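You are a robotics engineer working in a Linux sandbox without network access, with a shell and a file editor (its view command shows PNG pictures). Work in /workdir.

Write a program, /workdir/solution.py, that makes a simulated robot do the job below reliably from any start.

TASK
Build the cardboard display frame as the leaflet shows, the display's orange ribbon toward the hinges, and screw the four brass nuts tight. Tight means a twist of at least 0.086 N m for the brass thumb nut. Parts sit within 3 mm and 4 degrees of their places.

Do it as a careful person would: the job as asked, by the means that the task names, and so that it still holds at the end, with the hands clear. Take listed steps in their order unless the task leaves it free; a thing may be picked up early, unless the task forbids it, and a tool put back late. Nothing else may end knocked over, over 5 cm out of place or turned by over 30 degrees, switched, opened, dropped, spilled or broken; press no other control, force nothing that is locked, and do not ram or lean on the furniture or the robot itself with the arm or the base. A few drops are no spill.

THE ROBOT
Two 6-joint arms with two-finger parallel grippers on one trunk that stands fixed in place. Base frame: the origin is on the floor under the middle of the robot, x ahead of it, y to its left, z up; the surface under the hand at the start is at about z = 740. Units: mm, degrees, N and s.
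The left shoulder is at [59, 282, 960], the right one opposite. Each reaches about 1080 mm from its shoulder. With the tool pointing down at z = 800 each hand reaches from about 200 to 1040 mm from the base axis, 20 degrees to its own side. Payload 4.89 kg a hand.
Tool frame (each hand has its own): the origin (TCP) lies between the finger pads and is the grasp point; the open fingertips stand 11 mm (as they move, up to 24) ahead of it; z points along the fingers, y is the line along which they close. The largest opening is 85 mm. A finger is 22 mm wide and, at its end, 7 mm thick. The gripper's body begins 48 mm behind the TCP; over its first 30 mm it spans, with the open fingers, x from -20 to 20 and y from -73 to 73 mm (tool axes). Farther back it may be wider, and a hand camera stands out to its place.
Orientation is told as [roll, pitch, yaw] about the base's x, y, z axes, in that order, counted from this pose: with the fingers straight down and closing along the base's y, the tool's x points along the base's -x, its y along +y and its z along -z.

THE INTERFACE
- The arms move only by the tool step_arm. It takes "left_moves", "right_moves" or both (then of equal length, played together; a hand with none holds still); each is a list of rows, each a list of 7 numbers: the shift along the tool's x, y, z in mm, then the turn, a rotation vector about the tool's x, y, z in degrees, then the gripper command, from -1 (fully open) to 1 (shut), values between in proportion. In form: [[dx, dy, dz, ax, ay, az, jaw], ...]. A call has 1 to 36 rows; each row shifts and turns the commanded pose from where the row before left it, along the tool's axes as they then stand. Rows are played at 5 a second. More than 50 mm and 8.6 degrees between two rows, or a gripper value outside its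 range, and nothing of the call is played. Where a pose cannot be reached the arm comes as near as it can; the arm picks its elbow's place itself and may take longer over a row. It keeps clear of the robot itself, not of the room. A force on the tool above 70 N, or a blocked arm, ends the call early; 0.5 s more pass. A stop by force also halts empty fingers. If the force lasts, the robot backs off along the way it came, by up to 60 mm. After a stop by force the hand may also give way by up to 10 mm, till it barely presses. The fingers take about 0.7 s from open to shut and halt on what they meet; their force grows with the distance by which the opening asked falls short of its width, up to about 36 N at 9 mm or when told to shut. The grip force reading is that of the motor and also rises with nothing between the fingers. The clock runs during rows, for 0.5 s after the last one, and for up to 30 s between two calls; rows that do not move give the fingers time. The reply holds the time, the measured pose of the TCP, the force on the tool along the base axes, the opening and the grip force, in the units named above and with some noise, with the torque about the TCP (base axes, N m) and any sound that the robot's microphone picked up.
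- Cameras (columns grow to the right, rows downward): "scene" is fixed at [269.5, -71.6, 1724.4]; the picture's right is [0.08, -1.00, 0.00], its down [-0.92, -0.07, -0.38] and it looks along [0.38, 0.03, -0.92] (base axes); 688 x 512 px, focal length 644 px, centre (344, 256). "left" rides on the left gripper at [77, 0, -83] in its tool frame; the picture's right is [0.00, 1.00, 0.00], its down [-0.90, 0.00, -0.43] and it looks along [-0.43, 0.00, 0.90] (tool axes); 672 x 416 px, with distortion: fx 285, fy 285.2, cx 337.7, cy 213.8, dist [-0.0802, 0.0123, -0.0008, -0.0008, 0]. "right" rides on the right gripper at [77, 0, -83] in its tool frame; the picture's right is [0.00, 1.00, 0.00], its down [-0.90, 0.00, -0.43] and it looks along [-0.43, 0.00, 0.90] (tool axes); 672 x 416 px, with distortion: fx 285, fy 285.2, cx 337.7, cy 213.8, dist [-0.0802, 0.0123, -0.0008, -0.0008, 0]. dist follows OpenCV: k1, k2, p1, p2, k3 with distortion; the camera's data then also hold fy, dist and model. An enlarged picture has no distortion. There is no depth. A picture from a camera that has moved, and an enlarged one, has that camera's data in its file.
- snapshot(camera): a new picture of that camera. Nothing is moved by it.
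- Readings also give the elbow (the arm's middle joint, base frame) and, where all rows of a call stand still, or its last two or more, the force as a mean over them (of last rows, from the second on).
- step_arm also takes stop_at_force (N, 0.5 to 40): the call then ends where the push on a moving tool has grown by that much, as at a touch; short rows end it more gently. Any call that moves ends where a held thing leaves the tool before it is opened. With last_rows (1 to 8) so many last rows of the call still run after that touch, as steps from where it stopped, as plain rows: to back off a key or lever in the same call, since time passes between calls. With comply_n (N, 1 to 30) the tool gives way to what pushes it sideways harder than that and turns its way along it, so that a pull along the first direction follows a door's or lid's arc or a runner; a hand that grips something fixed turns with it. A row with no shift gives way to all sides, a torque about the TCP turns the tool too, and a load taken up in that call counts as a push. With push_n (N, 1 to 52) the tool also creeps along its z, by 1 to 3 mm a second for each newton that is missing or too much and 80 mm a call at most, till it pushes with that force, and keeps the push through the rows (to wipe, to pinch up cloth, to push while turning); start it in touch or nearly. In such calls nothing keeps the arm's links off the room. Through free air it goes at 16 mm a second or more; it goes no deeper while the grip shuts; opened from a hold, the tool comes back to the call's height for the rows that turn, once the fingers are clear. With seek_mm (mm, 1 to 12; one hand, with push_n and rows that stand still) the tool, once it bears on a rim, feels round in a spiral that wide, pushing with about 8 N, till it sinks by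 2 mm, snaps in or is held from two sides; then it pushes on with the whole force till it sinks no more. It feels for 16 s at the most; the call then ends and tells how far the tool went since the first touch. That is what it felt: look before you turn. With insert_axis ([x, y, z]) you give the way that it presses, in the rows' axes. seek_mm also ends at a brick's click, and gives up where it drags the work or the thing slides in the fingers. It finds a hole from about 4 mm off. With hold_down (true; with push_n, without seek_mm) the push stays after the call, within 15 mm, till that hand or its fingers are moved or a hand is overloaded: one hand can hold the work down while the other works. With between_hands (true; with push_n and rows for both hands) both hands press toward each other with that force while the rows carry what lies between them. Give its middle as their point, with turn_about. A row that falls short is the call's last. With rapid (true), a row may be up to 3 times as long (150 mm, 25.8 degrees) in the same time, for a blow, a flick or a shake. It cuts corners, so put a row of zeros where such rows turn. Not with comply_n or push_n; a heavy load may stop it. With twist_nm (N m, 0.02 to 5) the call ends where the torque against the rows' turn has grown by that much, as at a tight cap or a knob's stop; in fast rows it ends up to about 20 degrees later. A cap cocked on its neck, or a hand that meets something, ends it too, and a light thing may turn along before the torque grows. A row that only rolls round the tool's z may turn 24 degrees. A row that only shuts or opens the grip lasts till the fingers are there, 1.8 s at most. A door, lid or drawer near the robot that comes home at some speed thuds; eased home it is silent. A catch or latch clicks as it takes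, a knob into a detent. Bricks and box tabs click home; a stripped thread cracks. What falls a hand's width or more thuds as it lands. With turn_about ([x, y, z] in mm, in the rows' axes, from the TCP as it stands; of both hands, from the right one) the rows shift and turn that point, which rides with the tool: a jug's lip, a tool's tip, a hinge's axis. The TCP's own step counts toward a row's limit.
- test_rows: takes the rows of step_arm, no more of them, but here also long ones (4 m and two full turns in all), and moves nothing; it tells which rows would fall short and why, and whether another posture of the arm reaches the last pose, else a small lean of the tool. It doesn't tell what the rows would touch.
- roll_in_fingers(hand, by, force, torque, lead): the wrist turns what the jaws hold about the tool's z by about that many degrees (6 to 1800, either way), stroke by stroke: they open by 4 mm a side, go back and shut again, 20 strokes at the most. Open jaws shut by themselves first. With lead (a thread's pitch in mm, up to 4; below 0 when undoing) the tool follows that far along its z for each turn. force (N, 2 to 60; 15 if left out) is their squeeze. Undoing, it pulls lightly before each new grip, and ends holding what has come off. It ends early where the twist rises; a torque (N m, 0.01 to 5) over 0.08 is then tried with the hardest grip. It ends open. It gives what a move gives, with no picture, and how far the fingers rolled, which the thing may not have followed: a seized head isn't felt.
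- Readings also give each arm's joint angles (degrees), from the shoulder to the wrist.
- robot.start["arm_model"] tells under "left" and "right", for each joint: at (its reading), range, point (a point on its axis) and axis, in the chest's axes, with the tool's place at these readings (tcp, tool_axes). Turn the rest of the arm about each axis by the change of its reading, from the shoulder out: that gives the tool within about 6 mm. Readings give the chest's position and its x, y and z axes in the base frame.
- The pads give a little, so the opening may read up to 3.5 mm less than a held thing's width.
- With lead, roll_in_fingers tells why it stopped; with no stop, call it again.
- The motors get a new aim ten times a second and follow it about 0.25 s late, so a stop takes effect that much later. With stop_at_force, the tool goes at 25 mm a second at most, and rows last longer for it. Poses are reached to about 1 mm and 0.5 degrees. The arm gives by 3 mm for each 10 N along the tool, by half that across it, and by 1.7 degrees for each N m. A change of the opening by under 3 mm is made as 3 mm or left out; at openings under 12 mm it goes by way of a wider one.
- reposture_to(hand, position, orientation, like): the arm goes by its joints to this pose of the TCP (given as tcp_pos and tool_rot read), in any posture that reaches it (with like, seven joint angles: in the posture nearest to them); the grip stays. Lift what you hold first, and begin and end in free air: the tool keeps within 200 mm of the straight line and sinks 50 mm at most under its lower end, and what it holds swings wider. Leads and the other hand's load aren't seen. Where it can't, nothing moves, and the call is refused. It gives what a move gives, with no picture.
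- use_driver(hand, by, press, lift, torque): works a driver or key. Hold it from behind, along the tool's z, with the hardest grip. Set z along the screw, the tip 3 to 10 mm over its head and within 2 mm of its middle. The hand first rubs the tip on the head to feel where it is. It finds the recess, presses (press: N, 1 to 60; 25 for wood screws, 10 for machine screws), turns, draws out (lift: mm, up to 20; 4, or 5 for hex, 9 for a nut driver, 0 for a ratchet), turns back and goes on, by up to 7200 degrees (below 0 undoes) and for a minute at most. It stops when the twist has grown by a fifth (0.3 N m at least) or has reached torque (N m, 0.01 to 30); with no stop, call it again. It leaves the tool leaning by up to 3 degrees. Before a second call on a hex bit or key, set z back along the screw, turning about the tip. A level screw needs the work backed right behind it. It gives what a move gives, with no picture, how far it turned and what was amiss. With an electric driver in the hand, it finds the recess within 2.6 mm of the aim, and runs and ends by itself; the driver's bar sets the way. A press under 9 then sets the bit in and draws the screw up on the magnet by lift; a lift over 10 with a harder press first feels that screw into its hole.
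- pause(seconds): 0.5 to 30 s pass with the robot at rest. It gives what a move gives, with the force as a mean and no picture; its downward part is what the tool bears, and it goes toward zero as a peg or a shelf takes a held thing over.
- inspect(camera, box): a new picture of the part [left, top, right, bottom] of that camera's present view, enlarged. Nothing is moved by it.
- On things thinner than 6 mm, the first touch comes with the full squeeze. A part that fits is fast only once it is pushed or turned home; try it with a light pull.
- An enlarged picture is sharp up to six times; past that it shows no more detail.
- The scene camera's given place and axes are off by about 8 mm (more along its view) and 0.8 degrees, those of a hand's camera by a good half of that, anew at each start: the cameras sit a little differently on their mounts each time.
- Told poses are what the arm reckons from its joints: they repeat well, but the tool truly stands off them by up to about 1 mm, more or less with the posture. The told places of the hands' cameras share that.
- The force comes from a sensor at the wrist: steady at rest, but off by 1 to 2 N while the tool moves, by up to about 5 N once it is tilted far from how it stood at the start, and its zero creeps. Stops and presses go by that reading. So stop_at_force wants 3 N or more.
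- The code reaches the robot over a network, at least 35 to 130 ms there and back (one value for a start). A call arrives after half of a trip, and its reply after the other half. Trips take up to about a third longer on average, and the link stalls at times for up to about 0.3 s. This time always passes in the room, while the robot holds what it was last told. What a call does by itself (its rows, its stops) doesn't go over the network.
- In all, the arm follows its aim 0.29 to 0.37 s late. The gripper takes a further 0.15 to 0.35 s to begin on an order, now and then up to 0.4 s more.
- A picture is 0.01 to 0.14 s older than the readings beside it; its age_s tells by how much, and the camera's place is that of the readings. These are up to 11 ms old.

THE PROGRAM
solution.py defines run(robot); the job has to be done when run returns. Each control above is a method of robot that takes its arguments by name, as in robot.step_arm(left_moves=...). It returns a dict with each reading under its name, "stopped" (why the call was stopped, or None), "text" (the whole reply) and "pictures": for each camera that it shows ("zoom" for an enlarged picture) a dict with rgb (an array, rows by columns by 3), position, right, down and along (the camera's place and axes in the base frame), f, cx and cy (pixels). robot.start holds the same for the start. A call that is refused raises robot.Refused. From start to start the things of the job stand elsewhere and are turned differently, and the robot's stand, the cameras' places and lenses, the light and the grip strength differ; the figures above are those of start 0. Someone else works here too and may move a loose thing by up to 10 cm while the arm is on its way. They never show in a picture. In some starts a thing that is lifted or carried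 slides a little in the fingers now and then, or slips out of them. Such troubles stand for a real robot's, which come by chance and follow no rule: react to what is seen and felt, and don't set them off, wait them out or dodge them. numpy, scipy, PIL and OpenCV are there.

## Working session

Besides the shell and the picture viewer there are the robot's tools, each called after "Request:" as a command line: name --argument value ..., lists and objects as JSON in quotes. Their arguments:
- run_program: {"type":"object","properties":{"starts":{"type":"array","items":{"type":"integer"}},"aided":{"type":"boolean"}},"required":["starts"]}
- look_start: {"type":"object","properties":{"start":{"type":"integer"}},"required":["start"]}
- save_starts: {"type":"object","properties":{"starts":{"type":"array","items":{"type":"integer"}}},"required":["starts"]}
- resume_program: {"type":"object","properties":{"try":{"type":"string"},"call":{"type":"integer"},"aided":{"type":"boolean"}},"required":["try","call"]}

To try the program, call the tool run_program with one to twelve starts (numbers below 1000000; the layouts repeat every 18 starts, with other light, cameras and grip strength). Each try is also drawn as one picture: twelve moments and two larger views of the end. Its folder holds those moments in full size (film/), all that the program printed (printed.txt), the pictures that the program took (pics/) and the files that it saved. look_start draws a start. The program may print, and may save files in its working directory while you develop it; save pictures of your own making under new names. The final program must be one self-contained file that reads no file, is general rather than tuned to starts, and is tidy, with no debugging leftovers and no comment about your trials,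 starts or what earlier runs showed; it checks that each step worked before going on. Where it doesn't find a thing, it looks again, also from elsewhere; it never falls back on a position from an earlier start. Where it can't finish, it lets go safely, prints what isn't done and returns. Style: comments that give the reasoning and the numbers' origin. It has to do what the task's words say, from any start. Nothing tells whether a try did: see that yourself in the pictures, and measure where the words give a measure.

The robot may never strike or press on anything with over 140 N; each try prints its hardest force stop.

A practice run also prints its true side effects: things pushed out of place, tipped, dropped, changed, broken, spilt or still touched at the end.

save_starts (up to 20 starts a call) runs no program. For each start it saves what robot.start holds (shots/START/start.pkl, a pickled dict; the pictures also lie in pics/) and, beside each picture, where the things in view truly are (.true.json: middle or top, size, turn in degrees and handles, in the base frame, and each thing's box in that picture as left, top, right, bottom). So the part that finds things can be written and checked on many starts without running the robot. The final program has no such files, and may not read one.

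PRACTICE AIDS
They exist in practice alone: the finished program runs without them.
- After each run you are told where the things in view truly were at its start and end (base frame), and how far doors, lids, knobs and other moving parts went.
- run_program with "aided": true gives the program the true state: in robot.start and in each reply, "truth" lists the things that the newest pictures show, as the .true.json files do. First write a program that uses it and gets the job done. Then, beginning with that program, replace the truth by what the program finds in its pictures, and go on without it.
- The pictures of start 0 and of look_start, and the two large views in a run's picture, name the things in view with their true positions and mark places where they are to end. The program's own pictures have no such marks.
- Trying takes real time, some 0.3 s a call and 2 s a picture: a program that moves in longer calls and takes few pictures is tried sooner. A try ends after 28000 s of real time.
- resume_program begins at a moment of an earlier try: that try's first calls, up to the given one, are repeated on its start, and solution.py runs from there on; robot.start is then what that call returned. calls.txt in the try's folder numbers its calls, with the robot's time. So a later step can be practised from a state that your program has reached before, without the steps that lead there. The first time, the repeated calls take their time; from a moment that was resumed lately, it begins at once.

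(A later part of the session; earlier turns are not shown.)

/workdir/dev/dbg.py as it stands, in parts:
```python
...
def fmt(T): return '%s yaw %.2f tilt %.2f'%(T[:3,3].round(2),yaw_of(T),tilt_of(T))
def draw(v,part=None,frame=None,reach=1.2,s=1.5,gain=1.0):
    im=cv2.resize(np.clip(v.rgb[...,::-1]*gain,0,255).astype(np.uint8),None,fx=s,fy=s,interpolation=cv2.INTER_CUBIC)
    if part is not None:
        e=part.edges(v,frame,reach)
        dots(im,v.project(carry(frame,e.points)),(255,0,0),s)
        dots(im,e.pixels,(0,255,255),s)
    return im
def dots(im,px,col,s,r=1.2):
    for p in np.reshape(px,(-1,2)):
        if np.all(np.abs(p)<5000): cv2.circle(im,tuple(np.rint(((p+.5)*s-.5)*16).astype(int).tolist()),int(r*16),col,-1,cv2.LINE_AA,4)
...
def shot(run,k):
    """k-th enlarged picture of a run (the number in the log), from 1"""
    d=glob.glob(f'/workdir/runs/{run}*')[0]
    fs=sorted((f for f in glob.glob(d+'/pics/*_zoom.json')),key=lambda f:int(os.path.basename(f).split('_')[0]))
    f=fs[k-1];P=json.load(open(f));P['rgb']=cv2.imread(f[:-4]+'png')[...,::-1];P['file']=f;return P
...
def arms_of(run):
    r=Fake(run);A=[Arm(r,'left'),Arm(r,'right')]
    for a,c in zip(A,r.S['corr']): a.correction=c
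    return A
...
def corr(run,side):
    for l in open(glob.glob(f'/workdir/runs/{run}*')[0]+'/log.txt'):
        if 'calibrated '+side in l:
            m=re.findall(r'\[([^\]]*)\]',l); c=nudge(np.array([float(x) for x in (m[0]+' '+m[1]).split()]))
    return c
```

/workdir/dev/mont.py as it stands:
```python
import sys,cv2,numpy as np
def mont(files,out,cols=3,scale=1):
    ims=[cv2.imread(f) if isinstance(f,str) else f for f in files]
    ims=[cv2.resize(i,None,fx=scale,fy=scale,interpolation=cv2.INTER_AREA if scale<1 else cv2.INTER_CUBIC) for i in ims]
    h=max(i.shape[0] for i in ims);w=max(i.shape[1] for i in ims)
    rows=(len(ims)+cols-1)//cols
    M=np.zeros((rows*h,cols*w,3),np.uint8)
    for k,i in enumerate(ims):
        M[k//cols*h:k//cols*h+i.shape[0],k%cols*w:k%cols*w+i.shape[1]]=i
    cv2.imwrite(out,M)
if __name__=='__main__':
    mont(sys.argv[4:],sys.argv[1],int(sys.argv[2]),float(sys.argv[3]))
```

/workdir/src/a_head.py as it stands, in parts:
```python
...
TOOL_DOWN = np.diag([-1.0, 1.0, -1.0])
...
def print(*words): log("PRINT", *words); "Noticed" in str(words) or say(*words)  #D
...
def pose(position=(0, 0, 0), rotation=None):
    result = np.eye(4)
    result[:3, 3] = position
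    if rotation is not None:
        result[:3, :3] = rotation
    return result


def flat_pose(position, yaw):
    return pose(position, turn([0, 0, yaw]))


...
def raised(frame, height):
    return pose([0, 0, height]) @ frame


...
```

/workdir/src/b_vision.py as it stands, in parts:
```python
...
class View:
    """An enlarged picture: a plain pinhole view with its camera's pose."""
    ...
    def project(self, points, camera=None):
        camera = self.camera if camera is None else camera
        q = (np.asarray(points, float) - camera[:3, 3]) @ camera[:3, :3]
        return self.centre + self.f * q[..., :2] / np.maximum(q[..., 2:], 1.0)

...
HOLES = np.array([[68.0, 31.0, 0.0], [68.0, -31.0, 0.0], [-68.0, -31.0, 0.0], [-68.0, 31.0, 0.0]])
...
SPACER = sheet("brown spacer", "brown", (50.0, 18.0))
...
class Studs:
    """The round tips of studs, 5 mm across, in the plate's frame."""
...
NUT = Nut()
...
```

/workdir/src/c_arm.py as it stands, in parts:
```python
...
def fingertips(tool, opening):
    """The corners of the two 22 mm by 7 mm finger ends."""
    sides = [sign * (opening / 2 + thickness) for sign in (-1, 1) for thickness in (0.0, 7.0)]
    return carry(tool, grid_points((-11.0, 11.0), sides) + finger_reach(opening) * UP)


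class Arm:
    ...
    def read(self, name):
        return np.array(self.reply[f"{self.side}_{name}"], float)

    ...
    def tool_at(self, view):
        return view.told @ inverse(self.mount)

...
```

```bash
cd /workdir && ls && ls dev && cat dev/ed.py dev/dbg.py dev/build.py dev/exp.py dev/mkres.py && ls -d runs/* 2>/dev/null | tail -30
```

```text
dev
log.txt
pics
runs
shots
solution.py
src
src_old
start0
view
ba1.py
build.py
common.py
corr.json
dbg.py
e1.py
e10.py
e2.py
e3.py
e4.py
e5.py
e6.py
e7.py
e8.py
e9.py
ed.py
exp.py
lay.py
lf.py
lib0.py
meas.py
mkres.py
mont.py
names.py
t1.py
t10.py
t2.py
t3.py
t4.py
t5.py
t6.py
t7.py
t8.py
t9.py
t_scene.py
x1.py
def sub(p,old,new,n=1):
    p='/workdir/src/'+p
    s=open(p).read(); assert s.count(old)>=1,(p,old); assert n!=1 or s.count(old)==1,(p,old,s.count(old)); open(p,'w').write(s.replace(old,new))
def cut(p,a,b,new):
    p='/workdir/src/'+p
    s=open(p).read(); assert s.count(a)==1,(p,a,s.count(a)); i=s.index(a); j=s.index(b,i) if b else len(s); open(p,'w').write(s[:i]+new+s[j:])
A,B,C,D,E,F='a_head.py b_vision.py c_arm.py d_bench.py e_layers.py f_nuts.py'.split()
import sys,json,pickle,time,glob,os
sys.path.insert(0,'/workdir/dev')
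from mont import mont
for _f in sorted(glob.glob('/workdir/src/[a-z]_*.py')): exec(compile(open(_f).read(),_f,'exec'))
np.set_printoptions(suppress=True,linewidth=200)
def pic(run,n):
    f=glob.glob(f'/workdir/runs/{run}*/pics/{n:03d}_*.json')
    f=[x for x in f if 'true' not in x][0]
    P=json.load(open(f));P['rgb']=cv2.imread(f[:-4]+'png')[...,::-1];return P
def fmt(T): return '%s yaw %.2f tilt %.2f'%(T[:3,3].round(2),yaw_of(T),tilt_of(T))
def draw(v,part=None,frame=None,reach=1.2,s=1.5,gain=1.0):
    im=cv2.resize(np.clip(v.rgb[...,::-1]*gain,0,255).astype(np.uint8),None,fx=s,fy=s,interpolation=cv2.INTER_CUBIC)
    if part is not None:
        e=part.edges(v,frame,reach)
        dots(im,v.project(carry(frame,e.points)),(255,0,0),s)
        dots(im,e.pixels,(0,255,255),s)
    return im
def dots(im,px,col,s,r=1.2):
    for p in np.reshape(px,(-1,2)):
        if np.all(np.abs(p)<5000): cv2.circle(im,tuple(np.rint(((p+.5)*s-.5)*16).astype(int).tolist()),int(r*16),col,-1,cv2.LINE_AA,4)
def load(run):
    d=glob.glob(f'/workdir/runs/{run}')[0];J=json.load(open(d+'/log.json'))
    fs=sorted(f for f in glob.glob(d+'/pics/*.json') if 'true' not in f and not os.path.basename(f).startswith('000'))
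    assert len(fs)==len(J['log']),(len(fs),len(J['log']))
    for e,f in zip(J['log'],fs):
        P=json.load(open(f));P['rgb']=cv2.imread(f[:-4]+'png')[...,::-1];e['pic']=P;e['file']=f
        if 'frame' in e: e['frame']=np.array(e['frame'])
    return J
DATA=[18,19,20,21,23,27,28,29,30,32,33,35]
CORR={int(k):nudge(np.array(v)) for k,v in json.load(open('/workdir/dev/corr.json')).items()}
def shot(run,k):
    """k-th enlarged picture of a run (the number in the log), from 1"""
    d=glob.glob(f'/workdir/runs/{run}*')[0]
    fs=sorted((f for f in glob.glob(d+'/pics/*_zoom.json')),key=lambda f:int(os.path.basename(f).split('_')[0]))
    f=fs[k-1];P=json.load(open(f));P['rgb']=cv2.imread(f[:-4]+'png')[...,::-1];P['file']=f;return P
class Fake:
    Refused=Exception
    def __init__(s,run):
        S=pickle.load(open(glob.glob(f'/workdir/runs/{run}*')[0]+'/state.pkl','rb'));s.S=S
        s.start=dict(S['start']);s.start['pictures']={c:dict(p,rgb=np.zeros((512,688,3) if c=='scene' else (416,672,3),np.uint8)) for c,p in S['pics'].items()}
def arms_of(run):
    r=Fake(run);A=[Arm(r,'left'),Arm(r,'right')]
    for a,c in zip(A,r.S['corr']): a.correction=c
    return A
import re
def corr(run,side):
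    for l in open(glob.glob(f'/workdir/runs/{run}*')[0]+'/log.txt'):
        if 'calibrated '+side in l:
            m=re.findall(r'\[([^\]]*)\]',l); c=nudge(np.array([float(x) for x in (m[0]+' '+m[1]).split()]))
    return c
"""usage: build.py [final]  -> solution.py (final: without the #D lines)"""
import sys,glob
src=''.join(open(f).read() for f in sorted(glob.glob('/workdir/src/[a-z]_*.py')))
if 'final' in sys.argv: src=''.join(l for l in src.splitlines(True) if not l.rstrip().endswith('#D'))
compile(src,'solution.py','exec')
open('/workdir/solution.py','w').write(src);print(len(src.splitlines()),'lines')
"""usage: exp.py file.py -> solution.py = library (without run) + experiment"""
import sys,glob
src=''.join(open(f).read() for f in sorted(glob.glob('/workdir/src/[a-z]_*.py')))
src=src.replace('def run(robot):','def full_run(robot):')+'\n\n'+open(sys.argv[1]).read()
compile(src,'solution.py','exec');open('/workdir/solution.py','w').write(src)
"""usage: mkres.py start exp.py  -> solution.py with the start's static data embedded (for resume experiments)"""
import sys,pickle,glob,numpy as np
n=int(sys.argv[1])%18
S=pickle.load(open(f'/workdir/shots/{n}/start.pkl','rb'))
def conv(x):
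    if isinstance(x,dict): return {k:conv(v) for k,v in x.items() if k not in('rgb','text','truth')}
    if isinstance(x,np.ndarray): return x.tolist()
    if isinstance(x,(list,tuple)): return [conv(v) for v in x]
    if isinstance(x,np.generic): return x.item()
    return x
src=''.join(open(f).read() for f in sorted(glob.glob('/workdir/src/[a-z]_*.py')))
src+='\nSTART0='+repr(conv(S))+'\n'+open('/workdir/dev/common.py').read()+open(sys.argv[2]).read()
open('/workdir/solution.py','w').write(src)
runs/008_start4
runs/009_start4
runs/010_start4
runs/011_start4
runs/012_start4
runs/013_start4
runs/014_start18
runs/014_start19
runs/014_start20
runs/014_start21
runs/014_start23
runs/014_start27
runs/014_start28
runs/014_start29
runs/014_start30
runs/014_start32
runs/014_start33
runs/014_start35
runs/015_start4
runs/016_start4
runs/017_start4
runs/018_start4
runs/019_start4
runs/020_start17
runs/020_start4
runs/021_start17
runs/021_start4
runs/022_start17
runs/022_start4
runs/022_start8
```

```bash
cd /workdir && cat runs/022_start4/log.txt | cut -c1-230 | tail -90; cat dev/common.py; tail -5 runs/022_start4/calls.txt
```

```text
480/200 plate right [622.63 -73.34 746.03] yaw -48.28 tilt 0.01 share 0.73
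486/204 nut right [ 395.55 -106.75  746.22] yaw 0.01 tilt 0.69 share 0.95 miss 0.2 [ 395.2 -106.6  748.6]
487/205    over nut [ 395.03 -106.58  746.19] yaw 0.02 tilt 1.52 share 0.99 tool [ 395.55 -106.75  767.25] yaw -90.00 tilt 180.00 put lean 0.0
495/206    nut held [-2.94 -0.92 21.14] yaw -89.90 tilt 177.85 share 1.00 was [-0.18  0.   20.6 ] free [-3.23 -0.89 21.5 ] yaw -89.88 tilt 177.73 w 16.0 20.4
498/207    near studs [-0.49 -0.17  0.  ] share 1.00
498/208    nut held [-3.09 -0.87 21.32] yaw -89.88 tilt 177.69 share 0.99 was [-2.94 -0.92 21.14] free [-3.23 -0.86 21.48] yaw -89.88 tilt 177.66 w 16.0 20.5
501/208    stop right 502.1 stopped in row 4 (right hand): the force on the tool changed by as much as was asked; the commanded pose now l [-0.3  0.1  1.4]
502/208    on stud 2 touched True sunk 2.65 [0.54 0.21] [-0.3  0.1  1.4]
505/208    stroke 0 [557.5 -41.3 796.9] [ 0.5  0.  -0.8] [0.   0.07 0.  ] 15.6
516/208    stroke 1 [556.5 -41.1 796. ] [-1.7  2.7  3.4] [-0.04 -0.11  0.  ] 16.0
521/209    nut on stud 2 [ 1.8   0.52 26.37] yaw 48.20 tilt 2.03 share 0.93
524/210 plate right [624.05 -75.97 745.88] yaw -49.86 tilt 0.00 share 0.64
530/214 nut right [ 480.21 -166.21  746.71] yaw -0.01 tilt 0.61 share 0.94 miss 0.1 [ 480.6 -165.8  749. ]
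532/215    over nut [ 480.33 -166.28  746.68] yaw -0.00 tilt 1.63 share 0.99 tool [ 480.21 -166.21  767.74] yaw -105.00 tilt 180.00 put lean 0.0
538/216    nut held [-3.13 -0.91 20.95] yaw -104.57 tilt 178.39 share 1.00 was [-0.44  0.   20.02] free [-3.74 -0.88 21.68] yaw -104.57 tilt 178.51 w 16.0 18.7
542/217    near studs [-0.3   0.06  0.  ] share 1.00
542/218    nut held [-2.89 -0.9  20.53] yaw -104.57 tilt 179.65 share 0.94 was [-3.13 -0.91 20.95] free [-2.59 -0.92 20.17] yaw -104.57 tilt 179.31 w 16.0 18.1
545/218    stop right 546.0 stopped in row 4 (right hand): the force on the tool changed by as much as was asked; the commanded pose now l [ 0.4 -0.7  1.6]
546/218    on stud 0 touched True sunk 1.80 [0.39 0.54] [ 0.4 -0.7  1.6]
549/218    stroke 0 [ 694.5 -106.5  796.7] [-0.9  0.1 -0.2] [-0.07 -0.14  0.01] 15.6
560/218    stroke 1 [ 694.1 -106.7  795.9] [-0.9  1.1  0.4] [-0.01 -0.05  0.01] 16.0
565/219    nut on stud 0 [ 2.1   0.07 28.1 ] yaw 49.90 tilt 2.47 share 0.93
565/219 PRINT Noticed: the nut does not sit on its stud.
565/219 TROUBLE in next_nut
575/228 overview plate [644.08 -71.82 745.41] yaw -50.86 tilt 0.05
575/228 spots [[717.0, -99.0], [641.0, -307.0], [339.0, -153.0], [248.0, -239.0]]
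581/229 plate right [626.55 -77.07 746.18] yaw -50.58 tilt 0.00 share 0.00
581/229 PRINT Noticed: the plate is not where it was, or its studs are hidden.
581/229 TROUBLE in next_nut
589/238 overview plate [644.11 -71.78 745.22] yaw -50.88 tilt 0.05
589/238 spots [[717.0, -99.0], [641.0, -307.0], [339.0, -153.0], [248.0, -239.0]]
595/239 plate right [626.74 -76.92 745.67] yaw -50.64 tilt 0.01 share 0.60
600/243 nut right [ 693.6  -109.21  775.27] yaw -0.00 tilt 1.74 share 0.94 miss 0.0 [ 693.1 -109.   776.6]
601/244    nut on stud 0 [-0.84  0.07 30.03] yaw 50.60 tilt 1.88 share 0.94
605/245 plate right [626.7  -76.69 745.92] yaw -50.56 tilt 0.00 share 0.62
610/249 nut right [ 624.97 -312.45  746.34] yaw -0.01 tilt 0.62 share 0.95 miss 0.4 [ 625.2 -313.   749. ]
612/250    over nut [ 624.71 -312.64  746.31] yaw -0.00 tilt 1.81 share 0.99 tool [ 624.97 -312.45  767.37] yaw -105.00 tilt 180.00 put lean 0.0
620/251    nut held [-2.62 -0.9  20.73] yaw -105.15 tilt 177.34 share 1.00 was [ 0.29  0.   20.09] free [-3.03 -0.88 21.21] yaw -105.15 tilt 177.28 w 15.6 18.3
624/252    near studs [-0.18  0.32  0.  ] share 1.00
624/253    nut held [-2.65 -0.9  20.75] yaw -105.16 tilt 177.12 share 0.96 was [-2.62 -0.9  20.73] free [-2.69 -0.9  20.8 ] yaw -105.17 tilt 177.17 w 15.6 18.3
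625/253    stop right 626.2 stopped in row 4 (right hand): the force on the tool changed by as much as was asked; the commanded pose now l [-0.1  0.6  1.8]
626/253    on stud 1 touched True sunk 2.57 [-0.3  -0.03] [-0.1  0.6  1.8]
629/253    stroke 0 [ 648.3 -147.6  795.9] [ 0.5 -0.7 -0.8] [-0.07  0.04  0.01] 15.6
641/253    stroke 1 [ 648.  -147.   795.5] [-2.6  1.9  3.3] [-0.06 -0.11  0.02] 16.0
646/254    nut on stud 1 [ 0.89  0.19 26.19] yaw 50.56 tilt 2.40 share 0.91
654/255 plate right [627.54 -77.03 745.62] yaw -49.56 tilt 0.00 share 0.64
657/255    stop left 660.4 stopped in row 12 (left hand): the force on the tool changed by as much as was asked; the commanded pose now l [-1.5  0.1  1.2]
660/255 holder left True [575.9 -15.  784.5] yaw -139.70 tilt 134.60 vs [574.87 -15.23 785.77] yaw -139.56 tilt 135.00
663/256 plate right [627.53 -77.37 745.18] yaw -49.57 tilt 0.00 share 0.00
663/256 PRINT Noticed: the plate is not where it was, or its studs are hidden.
663/256 TROUBLE in tighten_end
675/265 overview plate [645.71 -71.27 741.4 ] yaw -49.92 tilt 0.04
680/266 plate right [627.75 -76.8  745.88] yaw -49.53 tilt 0.00 share 0.61
684/266    stop left 686.9 stopped in row 11 (left hand): the force on the tool changed by as much as was asked; the commanded pose now l [-2.1  0.   0.9]
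687/266 holder left True [575.6 -14.5 784.5] yaw -139.60 tilt 135.00 vs [575.04 -15.03 786.03] yaw -139.53 tilt 135.00
689/267 plate right [627.62 -77.1  745.44] yaw -49.62 tilt 0.00 share 0.00
689/267 PRINT Noticed: the plate is not where it was, or its studs are hidden.
689/267 TROUBLE in tighten_end
702/276 overview plate [645.73 -71.35 741.38] yaw -49.86 tilt 0.03
707/277 plate right [627.7  -77.29 745.51] yaw -49.60 tilt 0.00 share 0.65
710/277    stop left 713.5 stopped in row 12 (left hand): the force on the tool changed by as much as was asked; the commanded pose now l [-1.9  0.3  0.6]
714/277 holder left True [575.  -15.2 784.6] yaw -139.80 tilt 135.00 vs [575.07 -15.46 785.65] yaw -139.60 tilt 135.00
716/278 plate right [627.59 -77.21 745.02] yaw -49.59 tilt 0.00 share 0.00
716/278 PRINT Noticed: the plate is not where it was, or its studs are hidden.
716/278 TROUBLE in tighten_end
728/287 overview plate [645.71 -71.45 742.02] yaw -49.97 tilt 0.04
733/288 plate right [627.59 -77.08 745.68] yaw -49.60 tilt 0.00 share 0.00
733/288 PRINT Noticed: the plate is not where it was, or its studs are hidden.
733/288 TROUBLE in tighten_end
741/297 overview plate [645.67 -71.48 742.25] yaw -49.93 tilt 0.04
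746/298 plate left [626.67 -75.7  746.12] yaw -49.49 tilt 0.01 share 0.00
746/298 PRINT Noticed: the plate is not where it was, or its studs are hidden.
746/298 TROUBLE in tighten_end
754/307 overview plate [645.72 -71.43 741.88] yaw -49.94 tilt 0.04
759/308 plate left [626.52 -75.58 746.12] yaw -49.51 tilt 0.01 share 0.00
759/308 PRINT Noticed: the plate is not where it was, or its studs are hidden.
759/308 TROUBLE in tighten_end
768/317 overview plate [645.72 -71.43 741.9 ] yaw -49.96 tilt 0.04
773/318 plate left [626.61 -75.56 745.97] yaw -49.54 tilt 0.01 share 0.61
777/318    stop right 780.3 stopped in row 12 (right hand): the force on the tool changed by as much as was asked; the commanded pose now  [1.6 1.6 2.2]
780/318 holder right True [ 680.2 -138.1  785.1] yaw 40.50 tilt 135.50 vs [ 679.3  -137.34  786.11] yaw 40.46 tilt 135.00
783/319 plate left [626.87 -75.58 745.62] yaw -49.54 tilt 0.01 share 0.00
783/319 PRINT Noticed: the plate is not where it was, or its studs are hidden.
783/319 TROUBLE in tighten_end
795/328 overview plate [645.88 -71.69 742.66] yaw -49.87 tilt 0.04
800/329 plate left [626.93 -75.7  746.08] yaw -49.51 tilt 0.01 share 0.00
800/329 PRINT Noticed: the plate is not where it was, or its studs are hidden.
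800/329 TROUBLE in tighten_end
807/329 end
807/329 PRINT Not done: screw 4 of the nuts tight.

def fmt(T): return '%s yaw %.2f tilt %.2f'%(T[:3,3].round(2),yaw_of(T),tilt_of(T))
def show(arm,m,text=False):
    L=arm.reply;h=arm.side
    print(m,'|',h,'t',L['t'],L[h+'_tcp_pos'],L[h+'_tool_rot'],'F',L[h+'_wrist_force'],'T',L[h+'_wrist_torque'],'w',L[h+'_grip_width'],L[h+'_grip_force'],'stop',str(L['stopped'])[:200],[v for k,v in L.items() if 'sound' in k or 'hear' in k])
    if text: print('    TEXT',[l for l in L['text'].split('\n') if not l.startswith(('left_','right_','chest','t:'))])
class Shim:
    def __init__(s,robot):
        s._r=robot;s.start=dict(START0)
        for k,p in s.start['pictures'].items(): p['rgb']=np.zeros((512,688,3) if k=='scene' else (416,672,3),np.uint8)
    def __getattr__(s,k): return getattr(s._r,k)
def resumed_arms(robot):
    sh=Shim(robot)
    arms=[Arm(sh,'left'),Arm(sh,'right')]
    rep=robot.start if 'left_tcp_pos' in robot.start else robot.pause(seconds=0.5)
    for a in arms:
        a.reply=rep;a.aim=a.tool;a.opening=float(np.clip(a.read('grip_width'),0,85))
    return arms
690 799.8 s inspect
691 801.7 s step_arm
692 802.6 s step_arm
693 803.5 s step_arm
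694 806.9 s step_arm
```

```bash
cd /workdir && cat runs/022_start8/log.txt | cut -c1-230 | head -90
```

```text
5/9 overview plate [670.89 -48.55 742.18] yaw -45.45 tilt 0.07
5/9 survey {'brown spacer': [array([465.,  17.]), array([870., -99.])], 'display': [array([753.,  21.])], 'white frame': [array([551.,  86.]), array([ 792., -177.])], 'green bezel': [array([637., 155.])]}
33/17 calibrated left brown spacer 8 [ 3.49  5.72 -2.79] [ 0.51 -0.06 -0.44] [446.96  15.88 755.6 ] yaw 131.09 tilt 0.26 [(202, 0.15), (202, 0.06), (164, 0.09), (190, 0.16), (178, 0.14), (202, 0.11), (202, 0.16), (196, 0.12)]
61/25 calibrated right brown spacer 8 [0.59 1.   0.13] [-0.29  0.02  0.19] [448.06  17.79 754.4 ] yaw 131.19 tilt 0.18 [(201, 0.1), (197, 0.12), (195, 0.12), (198, 0.1), (200, 0.08), (202, 0.09), (199, 0.1), (202, 0.05)]
69/28 plate left [653.77 -46.26 746.82] yaw -44.95 tilt 0.00 share 0.93
71/29 sighted brown spacer [446.94  15.9  755.51] yaw 131.20 tilt 0.50
73/30    over left [447.14  15.68 755.68] yaw 131.19 tilt 0.31 share 0.89 grasp [-0.    0.    5.73] yaw -0.00 tilt 180.00
80/31    held [ 0.25 -0.51  5.21] yaw -0.01 tilt 179.46 share 0.78 w 78.0 17.3 sharp-rough [0. 0. 0.] [0. 0. 0.]
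83/32    near studs [ 0.09 -0.13  0.  ] share 0.88
84/35    held [ 0.23 -0.55  5.25] yaw -0.01 tilt 179.83 share 0.78 w 78.0 17.2 sharp-rough [-0.01 -0.05  0.  ] [ 0.15 -0.1   0.08]
89/35    hover [[-0.63, 1.03], [-0.16, 1.03], [-0.63, 0.11], [-0.17, 0.1]]
92/35    lowered: touched False short 0.6 entered 19.7 [[-1.05, 1.31], [-0.58, 1.31], [-1.05, 0.39], [-0.58, 0.39]]
96/38 plate left [653.96 -46.52 746.37] yaw -45.09 tilt 0.00 share 0.79
96/40 check brown spacer [[0.16, -0.09, 0.16], [0.38, -0.09, 0.31], [0.16, -0.52, 0.26], [0.38, -0.52, 0.41]] True
104/43 plate right [654.78 -44.58 745.45] yaw -44.91 tilt 0.01 share 0.95
107/44 sighted brown spacer [854.04 -94.   754.06] yaw 134.44 tilt 0.31
108/45    over right [853.81 -93.69 754.13] yaw 134.45 tilt 0.25 share 0.95 grasp [-0.    0.    5.73] yaw -0.00 tilt 180.00
116/46    held [-0.09  1.43  6.96] yaw -0.35 tilt 179.60 share 0.82 w 78.0 17.9 sharp-rough [0. 0. 0.] [0. 0. 0.]
120/47    near studs [0.06 0.08 0.  ] share 1.00
121/50    held [-0.08  1.48  6.89] yaw -0.44 tilt 179.72 share 0.82 w 78.0 17.4 sharp-rough [-0.03  0.01  0.04] [-0.09 -0.03  0.05]
126/50    hover [[0.08, -0.32], [-0.26, -0.32], [0.08, 0.36], [-0.27, 0.36]]
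128/50    lowered: touched False short 0.8 entered 17.4 [[-0.56, -0.87], [-0.76, -0.88], [-0.56, -0.47], [-0.77, -0.47]]
132/53 plate right [654.78 -44.37 745.28] yaw -44.73 tilt 0.01 share 0.86
132/55 check brown spacer [[-0.5, 0.43, -0.03], [-0.53, 0.43, 0.06], [-0.5, 0.5, 0.51], [-0.53, 0.5, 0.6]] True
140/58 plate left [654.   -45.9  743.98] yaw -45.06 tilt 0.00 share 0.64
142/59 sighted display [734.47  23.38 752.75] yaw -38.96 tilt 0.41
143/60    over left [734.4   23.24 753.44] yaw -38.99 tilt 0.26 share 0.95 grasp [ 0.   0.  14.5] yaw 180.00 tilt 180.00
152/61    held [ 0.35 -0.41 14.06] yaw -179.99 tilt 179.66 share 0.96 w 47.9 16.9 sharp-rough [0. 0. 0.] [0. 0. 0.]
154/62    near studs [ 0.23  0.02 -0.  ] share 0.78
155/65    held [ 0.45 -0.47 13.82] yaw -179.91 tilt 179.53 share 0.98 w 47.9 17.4 sharp-rough [-0.13 -0.09  0.28] [ 0.05  0.09 -0.08]
161/65    hover [[-0.1, 0.91], [-0.16, 0.91], [-0.1, 1.06], [-0.17, 1.06]]
161/65    stop left 162.4 stopped in row 4 (left hand): the force on the tool changed by as much as was asked; the commanded pose now li [ 0.7 -1.4  0.1]
162/65    lowered: touched True short 4.0 entered 22.5 [[-0.43, 0.87], [-0.4, 0.87], [-0.43, 0.82], [-0.41, 0.82]]
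163/68    held [ 0.36 -0.38 13.81] yaw -179.98 tilt 179.53 share 0.98 w 47.9 17.2 sharp-rough [-0.04  0.01  0.25] [ 0.05  0.07 -0.03]
165/68    hover [[0.15, -0.44], [0.12, -0.45], [0.15, -0.36], [0.12, -0.36]]
165/68    stop left 167.1 stopped in row 4 (left hand): the force on the tool changed by as much as was asked; the commanded pose now li [0.  0.4 0.9]
167/68    lowered: touched True short 3.9 entered 22.6 [[0.51, -0.11], [0.47, -0.11], [0.51, -0.03], [0.47, -0.03]]
168/71    held [ 0.36 -0.37 13.78] yaw -179.94 tilt 179.48 share 0.99 w 47.9 17.2 sharp-rough [-0.04  0.01  0.25] [-0.01  0.04 -0.03]
170/71    hover [[-0.64, 0.38], [-0.64, 0.38], [-0.64, 0.4], [-0.64, 0.4]]
170/71    stop left 171.7 stopped in row 4 (left hand): the force on the tool changed by as much as was asked; the commanded pose now li [0.3 0.3 0.4]
172/71    lowered: touched True short 4.1 entered 22.4 [[-0.14, 0.43], [-0.15, 0.43], [-0.14, 0.44], [-0.15, 0.44]]
173/74    held [ 0.44 -0.44 13.75] yaw -179.95 tilt 179.48 share 0.97 w 47.9 17.1 sharp-rough [-0.13 -0.05  0.26] [ 0.03  0.07 -0.03]
176/74    hover [[-0.64, -0.33], [-0.65, -0.34], [-0.64, -0.3], [-0.65, -0.3]]
176/74    stop left 177.3 stopped in row 4 (left hand): the force on the tool changed by as much as was asked; the commanded pose now li [ 0.3 -0.2  0.8]
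177/74    lowered: touched True short 4.0 entered 22.5 [[-0.57, -0.43], [-0.58, -0.43], [-0.57, -0.4], [-0.58, -0.4]]
178/74 PRINT Noticed: the display does not go down into its place.
178/74 TROUBLE in bring
195/77 plate left [654.24 -45.63 744.13] yaw -45.26 tilt 0.00 share 0.66
195/77 check: absent display
200/86 overview plate [669.85 -47.64 743.15] yaw -45.59 tilt 0.02
200/86 survey {'brown spacer': [], 'display': [array([754.,  22.])], 'white frame': [array([ 792., -177.]), array([551.,  86.])], 'green bezel': [array([637., 155.])]}
207/89 plate left [654.35 -45.89 743.91] yaw -45.27 tilt 0.00 share 0.61
209/90 sighted display [735.42  24.88 752.85] yaw -39.28 tilt 0.59
211/91    over left [735.85  24.39 753.43] yaw -39.24 tilt 0.25 share 0.98 grasp [ 0.   0.  14.5] yaw 180.00 tilt 180.00
218/92    held [-0.53 -0.42 14.59] yaw -179.93 tilt 179.82 share 0.96 w 47.9 17.2 sharp-rough [0. 0. 0.] [0. 0. 0.]
220/93    near studs [ 0.12  0.12 -0.  ] share 0.80
221/96    held [-0.42 -0.45 14.35] yaw -179.91 tilt 179.67 share 0.94 w 47.9 17.5 sharp-rough [-0.12 -0.06  0.26] [ 0.06  0.06 -0.03]
227/96    hover [[0.08, -0.77], [0.1, -0.77], [0.08, -0.82], [0.1, -0.82]]
227/96    stop left 228.6 stopped in row 4 (left hand): the force on the tool changed by as much as was asked; the commanded pose now li [0.5 0.6 0.9]
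229/96    lowered: touched True short 6.6 entered 19.9 [[0.01, -0.56], [0.03, -0.56], [0.01, -0.61], [0.03, -0.61]]
230/99    held [-0.22 -0.38 14.22] yaw -179.95 tilt 177.39 share 0.97 w 47.9 17.1 sharp-rough [-0.03  0.02  0.23] [ 0.01  0.02 -0.04]
232/99    hover [[0.21, 0.49], [0.28, 0.49], [0.21, 0.32], [0.28, 0.32]]
232/99    stop left 234.2 stopped in row 4 (left hand): the force on the tool changed by as much as was asked; the commanded pose now li [-0.2 -0.4  0.4]
234/99    lowered: touched True short 4.0 entered 22.5 [[-0.56, 0.14], [-0.5, 0.14], [-0.56, -0.03], [-0.5, -0.03]]
235/102    held [-0.16 -0.46 14.16] yaw -179.94 tilt 177.48 share 0.96 w 47.9 17.4 sharp-rough [-0.09 -0.04  0.26] [-0.01  0.06 -0.05]
237/102    hover [[-0.34, 0.35], [-0.26, 0.35], [-0.34, 0.16], [-0.26, 0.16]]
237/102    stop left 238.8 stopped in row 4 (left hand): the force on the tool changed by as much as was asked; the commanded pose now li [-0.2 -0.1  0.9]
239/102    lowered: touched True short 4.0 entered 22.5 [[-0.2, 0.35], [-0.12, 0.35], [-0.2, 0.16], [-0.12, 0.16]]
240/105    held [-0.25 -0.48 14.24] yaw -179.99 tilt 177.43 share 0.96 w 47.9 17.1 sharp-rough [-0.04 -0.04  0.2 ] [-0.03  0.04 -0.  ]
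242/105    hover [[-0.38, 0.27], [-0.34, 0.27], [-0.38, 0.18], [-0.34, 0.18]]
242/105    stop left 243.4 stopped in row 4 (left hand): the force on the tool changed by as much as was asked; the commanded pose now li [ 0.  -0.1  1.3]
243/105    lowered: touched True short 4.0 entered 22.5 [[-0.24, 0.27], [-0.2, 0.27], [-0.24, 0.18], [-0.2, 0.18]]
244/105 PRINT Noticed: the display does not go down into its place.
244/105 TROUBLE in bring
261/108 plate left [654.33 -45.68 744.12] yaw -45.22 tilt 0.00 share 0.66
261/108 check: absent display
266/117 overview plate [670.3  -47.79 743.13] yaw -45.75 tilt 0.01
266/117 survey {'brown spacer': [], 'display': [array([753.,  21.])], 'white frame': [array([ 792., -177.]), array([551.,  86.])], 'green bezel': [array([637., 155.])]}
274/120 plate left [654.32 -45.65 743.79] yaw -45.27 tilt 0.00 share 0.67
276/121 sighted display [735.34  23.82 752.86] yaw -39.45 tilt 0.63
278/122    over left [735.13  23.51 753.5 ] yaw -39.42 tilt 0.12 share 0.99 grasp [ 0.   0.  14.5] yaw 180.00 tilt 180.00
287/123    held [ 0.59 -0.43 14.12] yaw 179.98 tilt 179.87 share 0.98 w 47.9 17.3 sharp-rough [0. 0. 0.] [0. 0. 0.]
289/124    near studs [ 0.08 -0.09 -0.  ] share 0.84
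290/127    held [ 0.73 -0.46 13.81] yaw 179.99 tilt 179.82 share 0.96 w 47.9 17.5 sharp-rough [-0.09 -0.05  0.25] [-0.06  0.08 -0.03]
296/127    hover [[-0.49, -0.56], [-0.55, -0.56], [-0.49, -0.4], [-0.55, -0.4]]
296/127    stop left 297.8 stopped in row 4 (left hand): the force on the tool changed by as much as was asked; the commanded pose now li [ 0.7 -0.2  0.9]
298/127    lowered: touched True short 4.0 entered 22.5 [[-0.39, -0.61], [-0.46, -0.61], [-0.39, -0.45], [-0.46, -0.45]]
299/130    held [ 0.69 -0.4  13.84] yaw 179.99 tilt 179.85 share 0.96 w 47.9 17.3 sharp-rough [-0.07  0.02  0.23] [-0.09  0.06 -0.03]
301/130    hover [[-0.14, 0.09], [-0.2, 0.09], [-0.14, 0.25], [-0.2, 0.25]]
301/130    stop left 302.4 stopped in row 4 (left hand): the force on the tool changed by as much as was asked; the commanded pose now li [0.7 0.5 1.2]
```

```bash
cd /workdir && cat > /tmp/a.py <<'EOF'
exec(open('/workdir/dev/dbg.py').read())
run='022_start8';c=corr(run,'left')
ims=[]
for k in (56,57,58):
    v=View(shot(run,k),c)
    pl=flat_pose([654.0,-46.3,746.4],-45.06)
    im=draw(v,Studs(HOLES),pl,1.0,1.4) if k>56 else draw(v,SPACER,raised(pl,7.2),1.2,1.4)
    ims.append(im)
cv2.imwrite('view/a.png',np.vstack(ims))
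EOF
python /tmp/a.py; cat dev/mont.py
```

```text
import sys,cv2,numpy as np
def mont(files,out,cols=3,scale=1):
    ims=[cv2.imread(f) if isinstance(f,str) else f for f in files]
    ims=[cv2.resize(i,None,fx=scale,fy=scale,interpolation=cv2.INTER_AREA if scale<1 else cv2.INTER_CUBIC) for i in ims]
    h=max(i.shape[0] for i in ims);w=max(i.shape[1] for i in ims)
    rows=(len(ims)+cols-1)//cols
    M=np.zeros((rows*h,cols*w,3),np.uint8)
    for k,i in enumerate(ims):
        M[k//cols*h:k//cols*h+i.shape[0],k%cols*w:k%cols*w+i.shape[1]]=i
    cv2.imwrite(out,M)
if __name__=='__main__':
    mont(sys.argv[4:],sys.argv[1],int(sys.argv[2]),float(sys.argv[3]))
```

View /workdir/view/a.png

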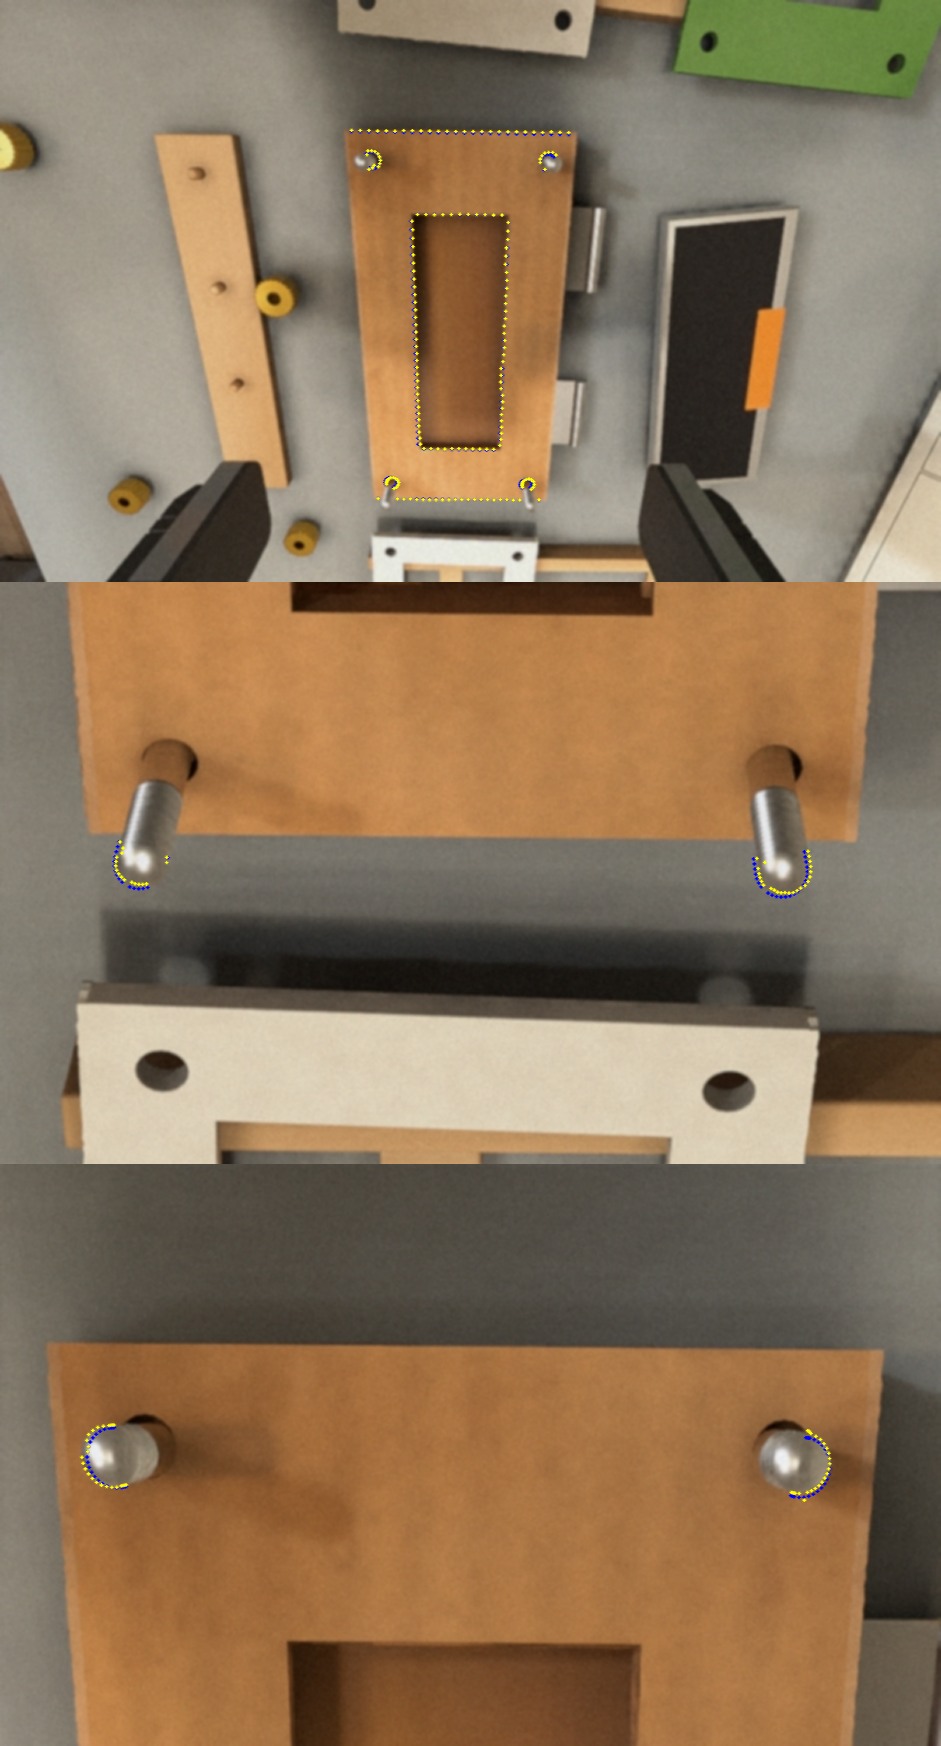

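```bash
cd /workdir && ls runs/022_start4 runs/022_start4/film; cat runs/022_start4/printed.txt | tail -30; python -c "
from PIL import Image;import glob
for f in glob.glob('runs/022_start4/*.png')+glob.glob('runs/022_start4/*.jpg'): print(f,Image.open(f).size)"
```

```text
runs/022_start4:
calls.txt
film
film.png
log.txt
pics
printed.txt
solution.py
state.pkl

runs/022_start4/film:
00_0s.png
01_39s.png
02_68s.png
03_102s.png
04_144s.png
05_183s.png
06_263s.png
07_330s.png
08_461s.png
09_641s.png
10_714s.png
11_807s.png
The display lies amiss on the stack.
Not done: screw 4 of the nuts tight.
runs/022_start4/film.png (1280, 1000)
```

View /workdir/runs/022_start4/film.png

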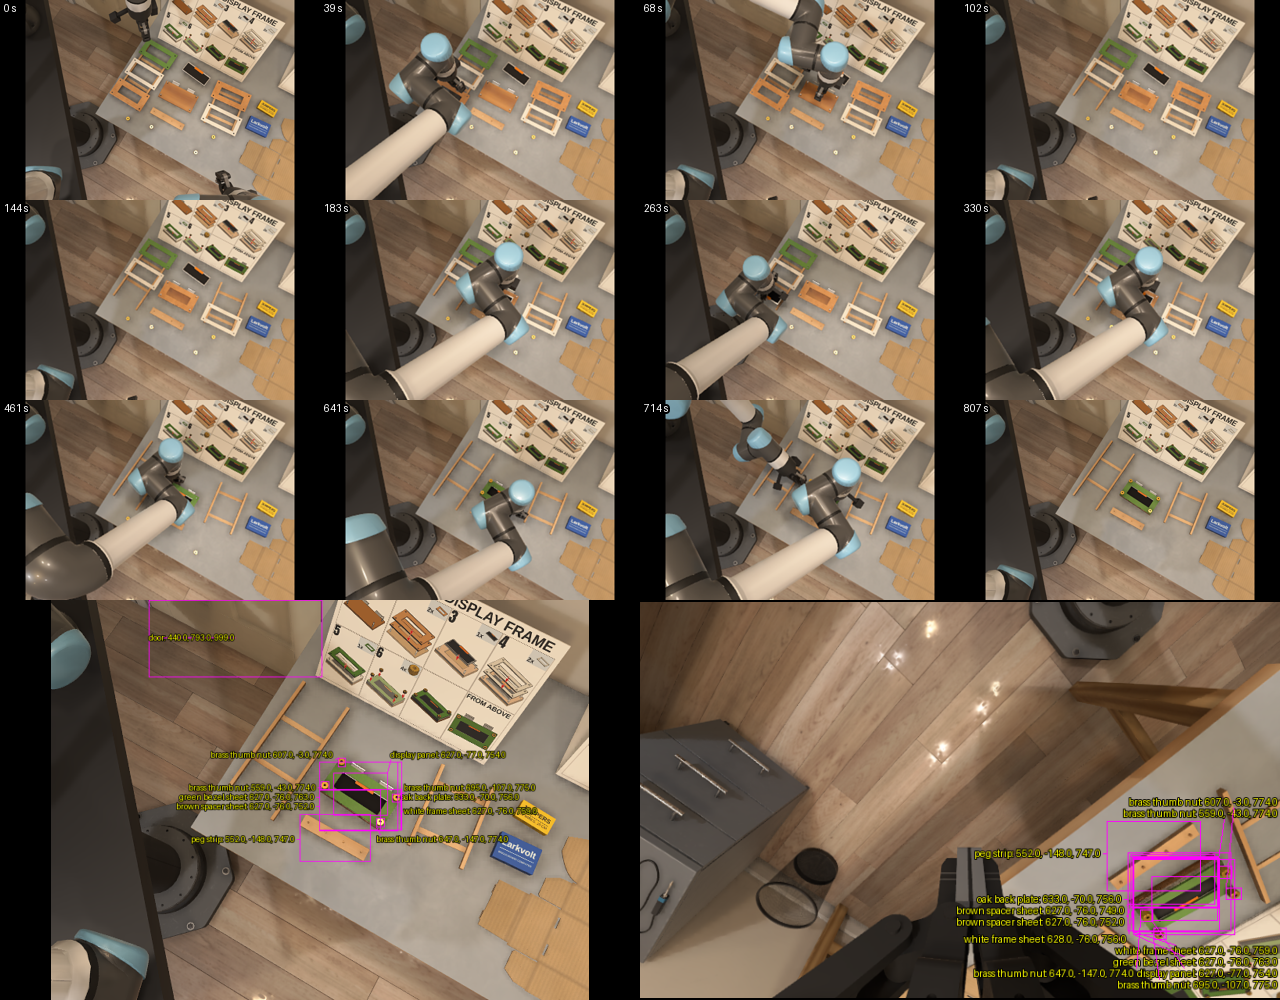

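```bash
cd /workdir && cat > /tmp/a.py <<'EOF'
exec(open('/workdir/dev/dbg.py').read())
run='022_start4';A=arms_of(run);arm=A[1];c=arm.correction
ims=[]
v=View(shot(run,205),c);nut=flat_pose([395.03,-106.58,746.19],0)
im=draw(v,NUT,nut,1.0,1.0);t=arm.tool_at(v);print(fmt(t));dots(im,v.project(fingertips(t,27)),(0,0,255),1.0,3);ims.append(im)
for k in (206,208):
    v=View(shot(run,k),c);t=arm.tool_at(v)
    n=t@pose([-2.94,-.92,21.14],TOOL_DOWN)
    im=draw(v,NUT,n,1.0,1.0);dots(im,v.project(fingertips(t,16)),(0,0,255),1.0,3);ims.append(im)
v=View(shot(run,207),c);ims.append(draw(v,s=1.0))
mont(ims,'view/a.png',2)
EOF
python /tmp/a.py
```

```text
[ 394.83 -108.83  790.88] yaw -89.88 tilt 179.64
```

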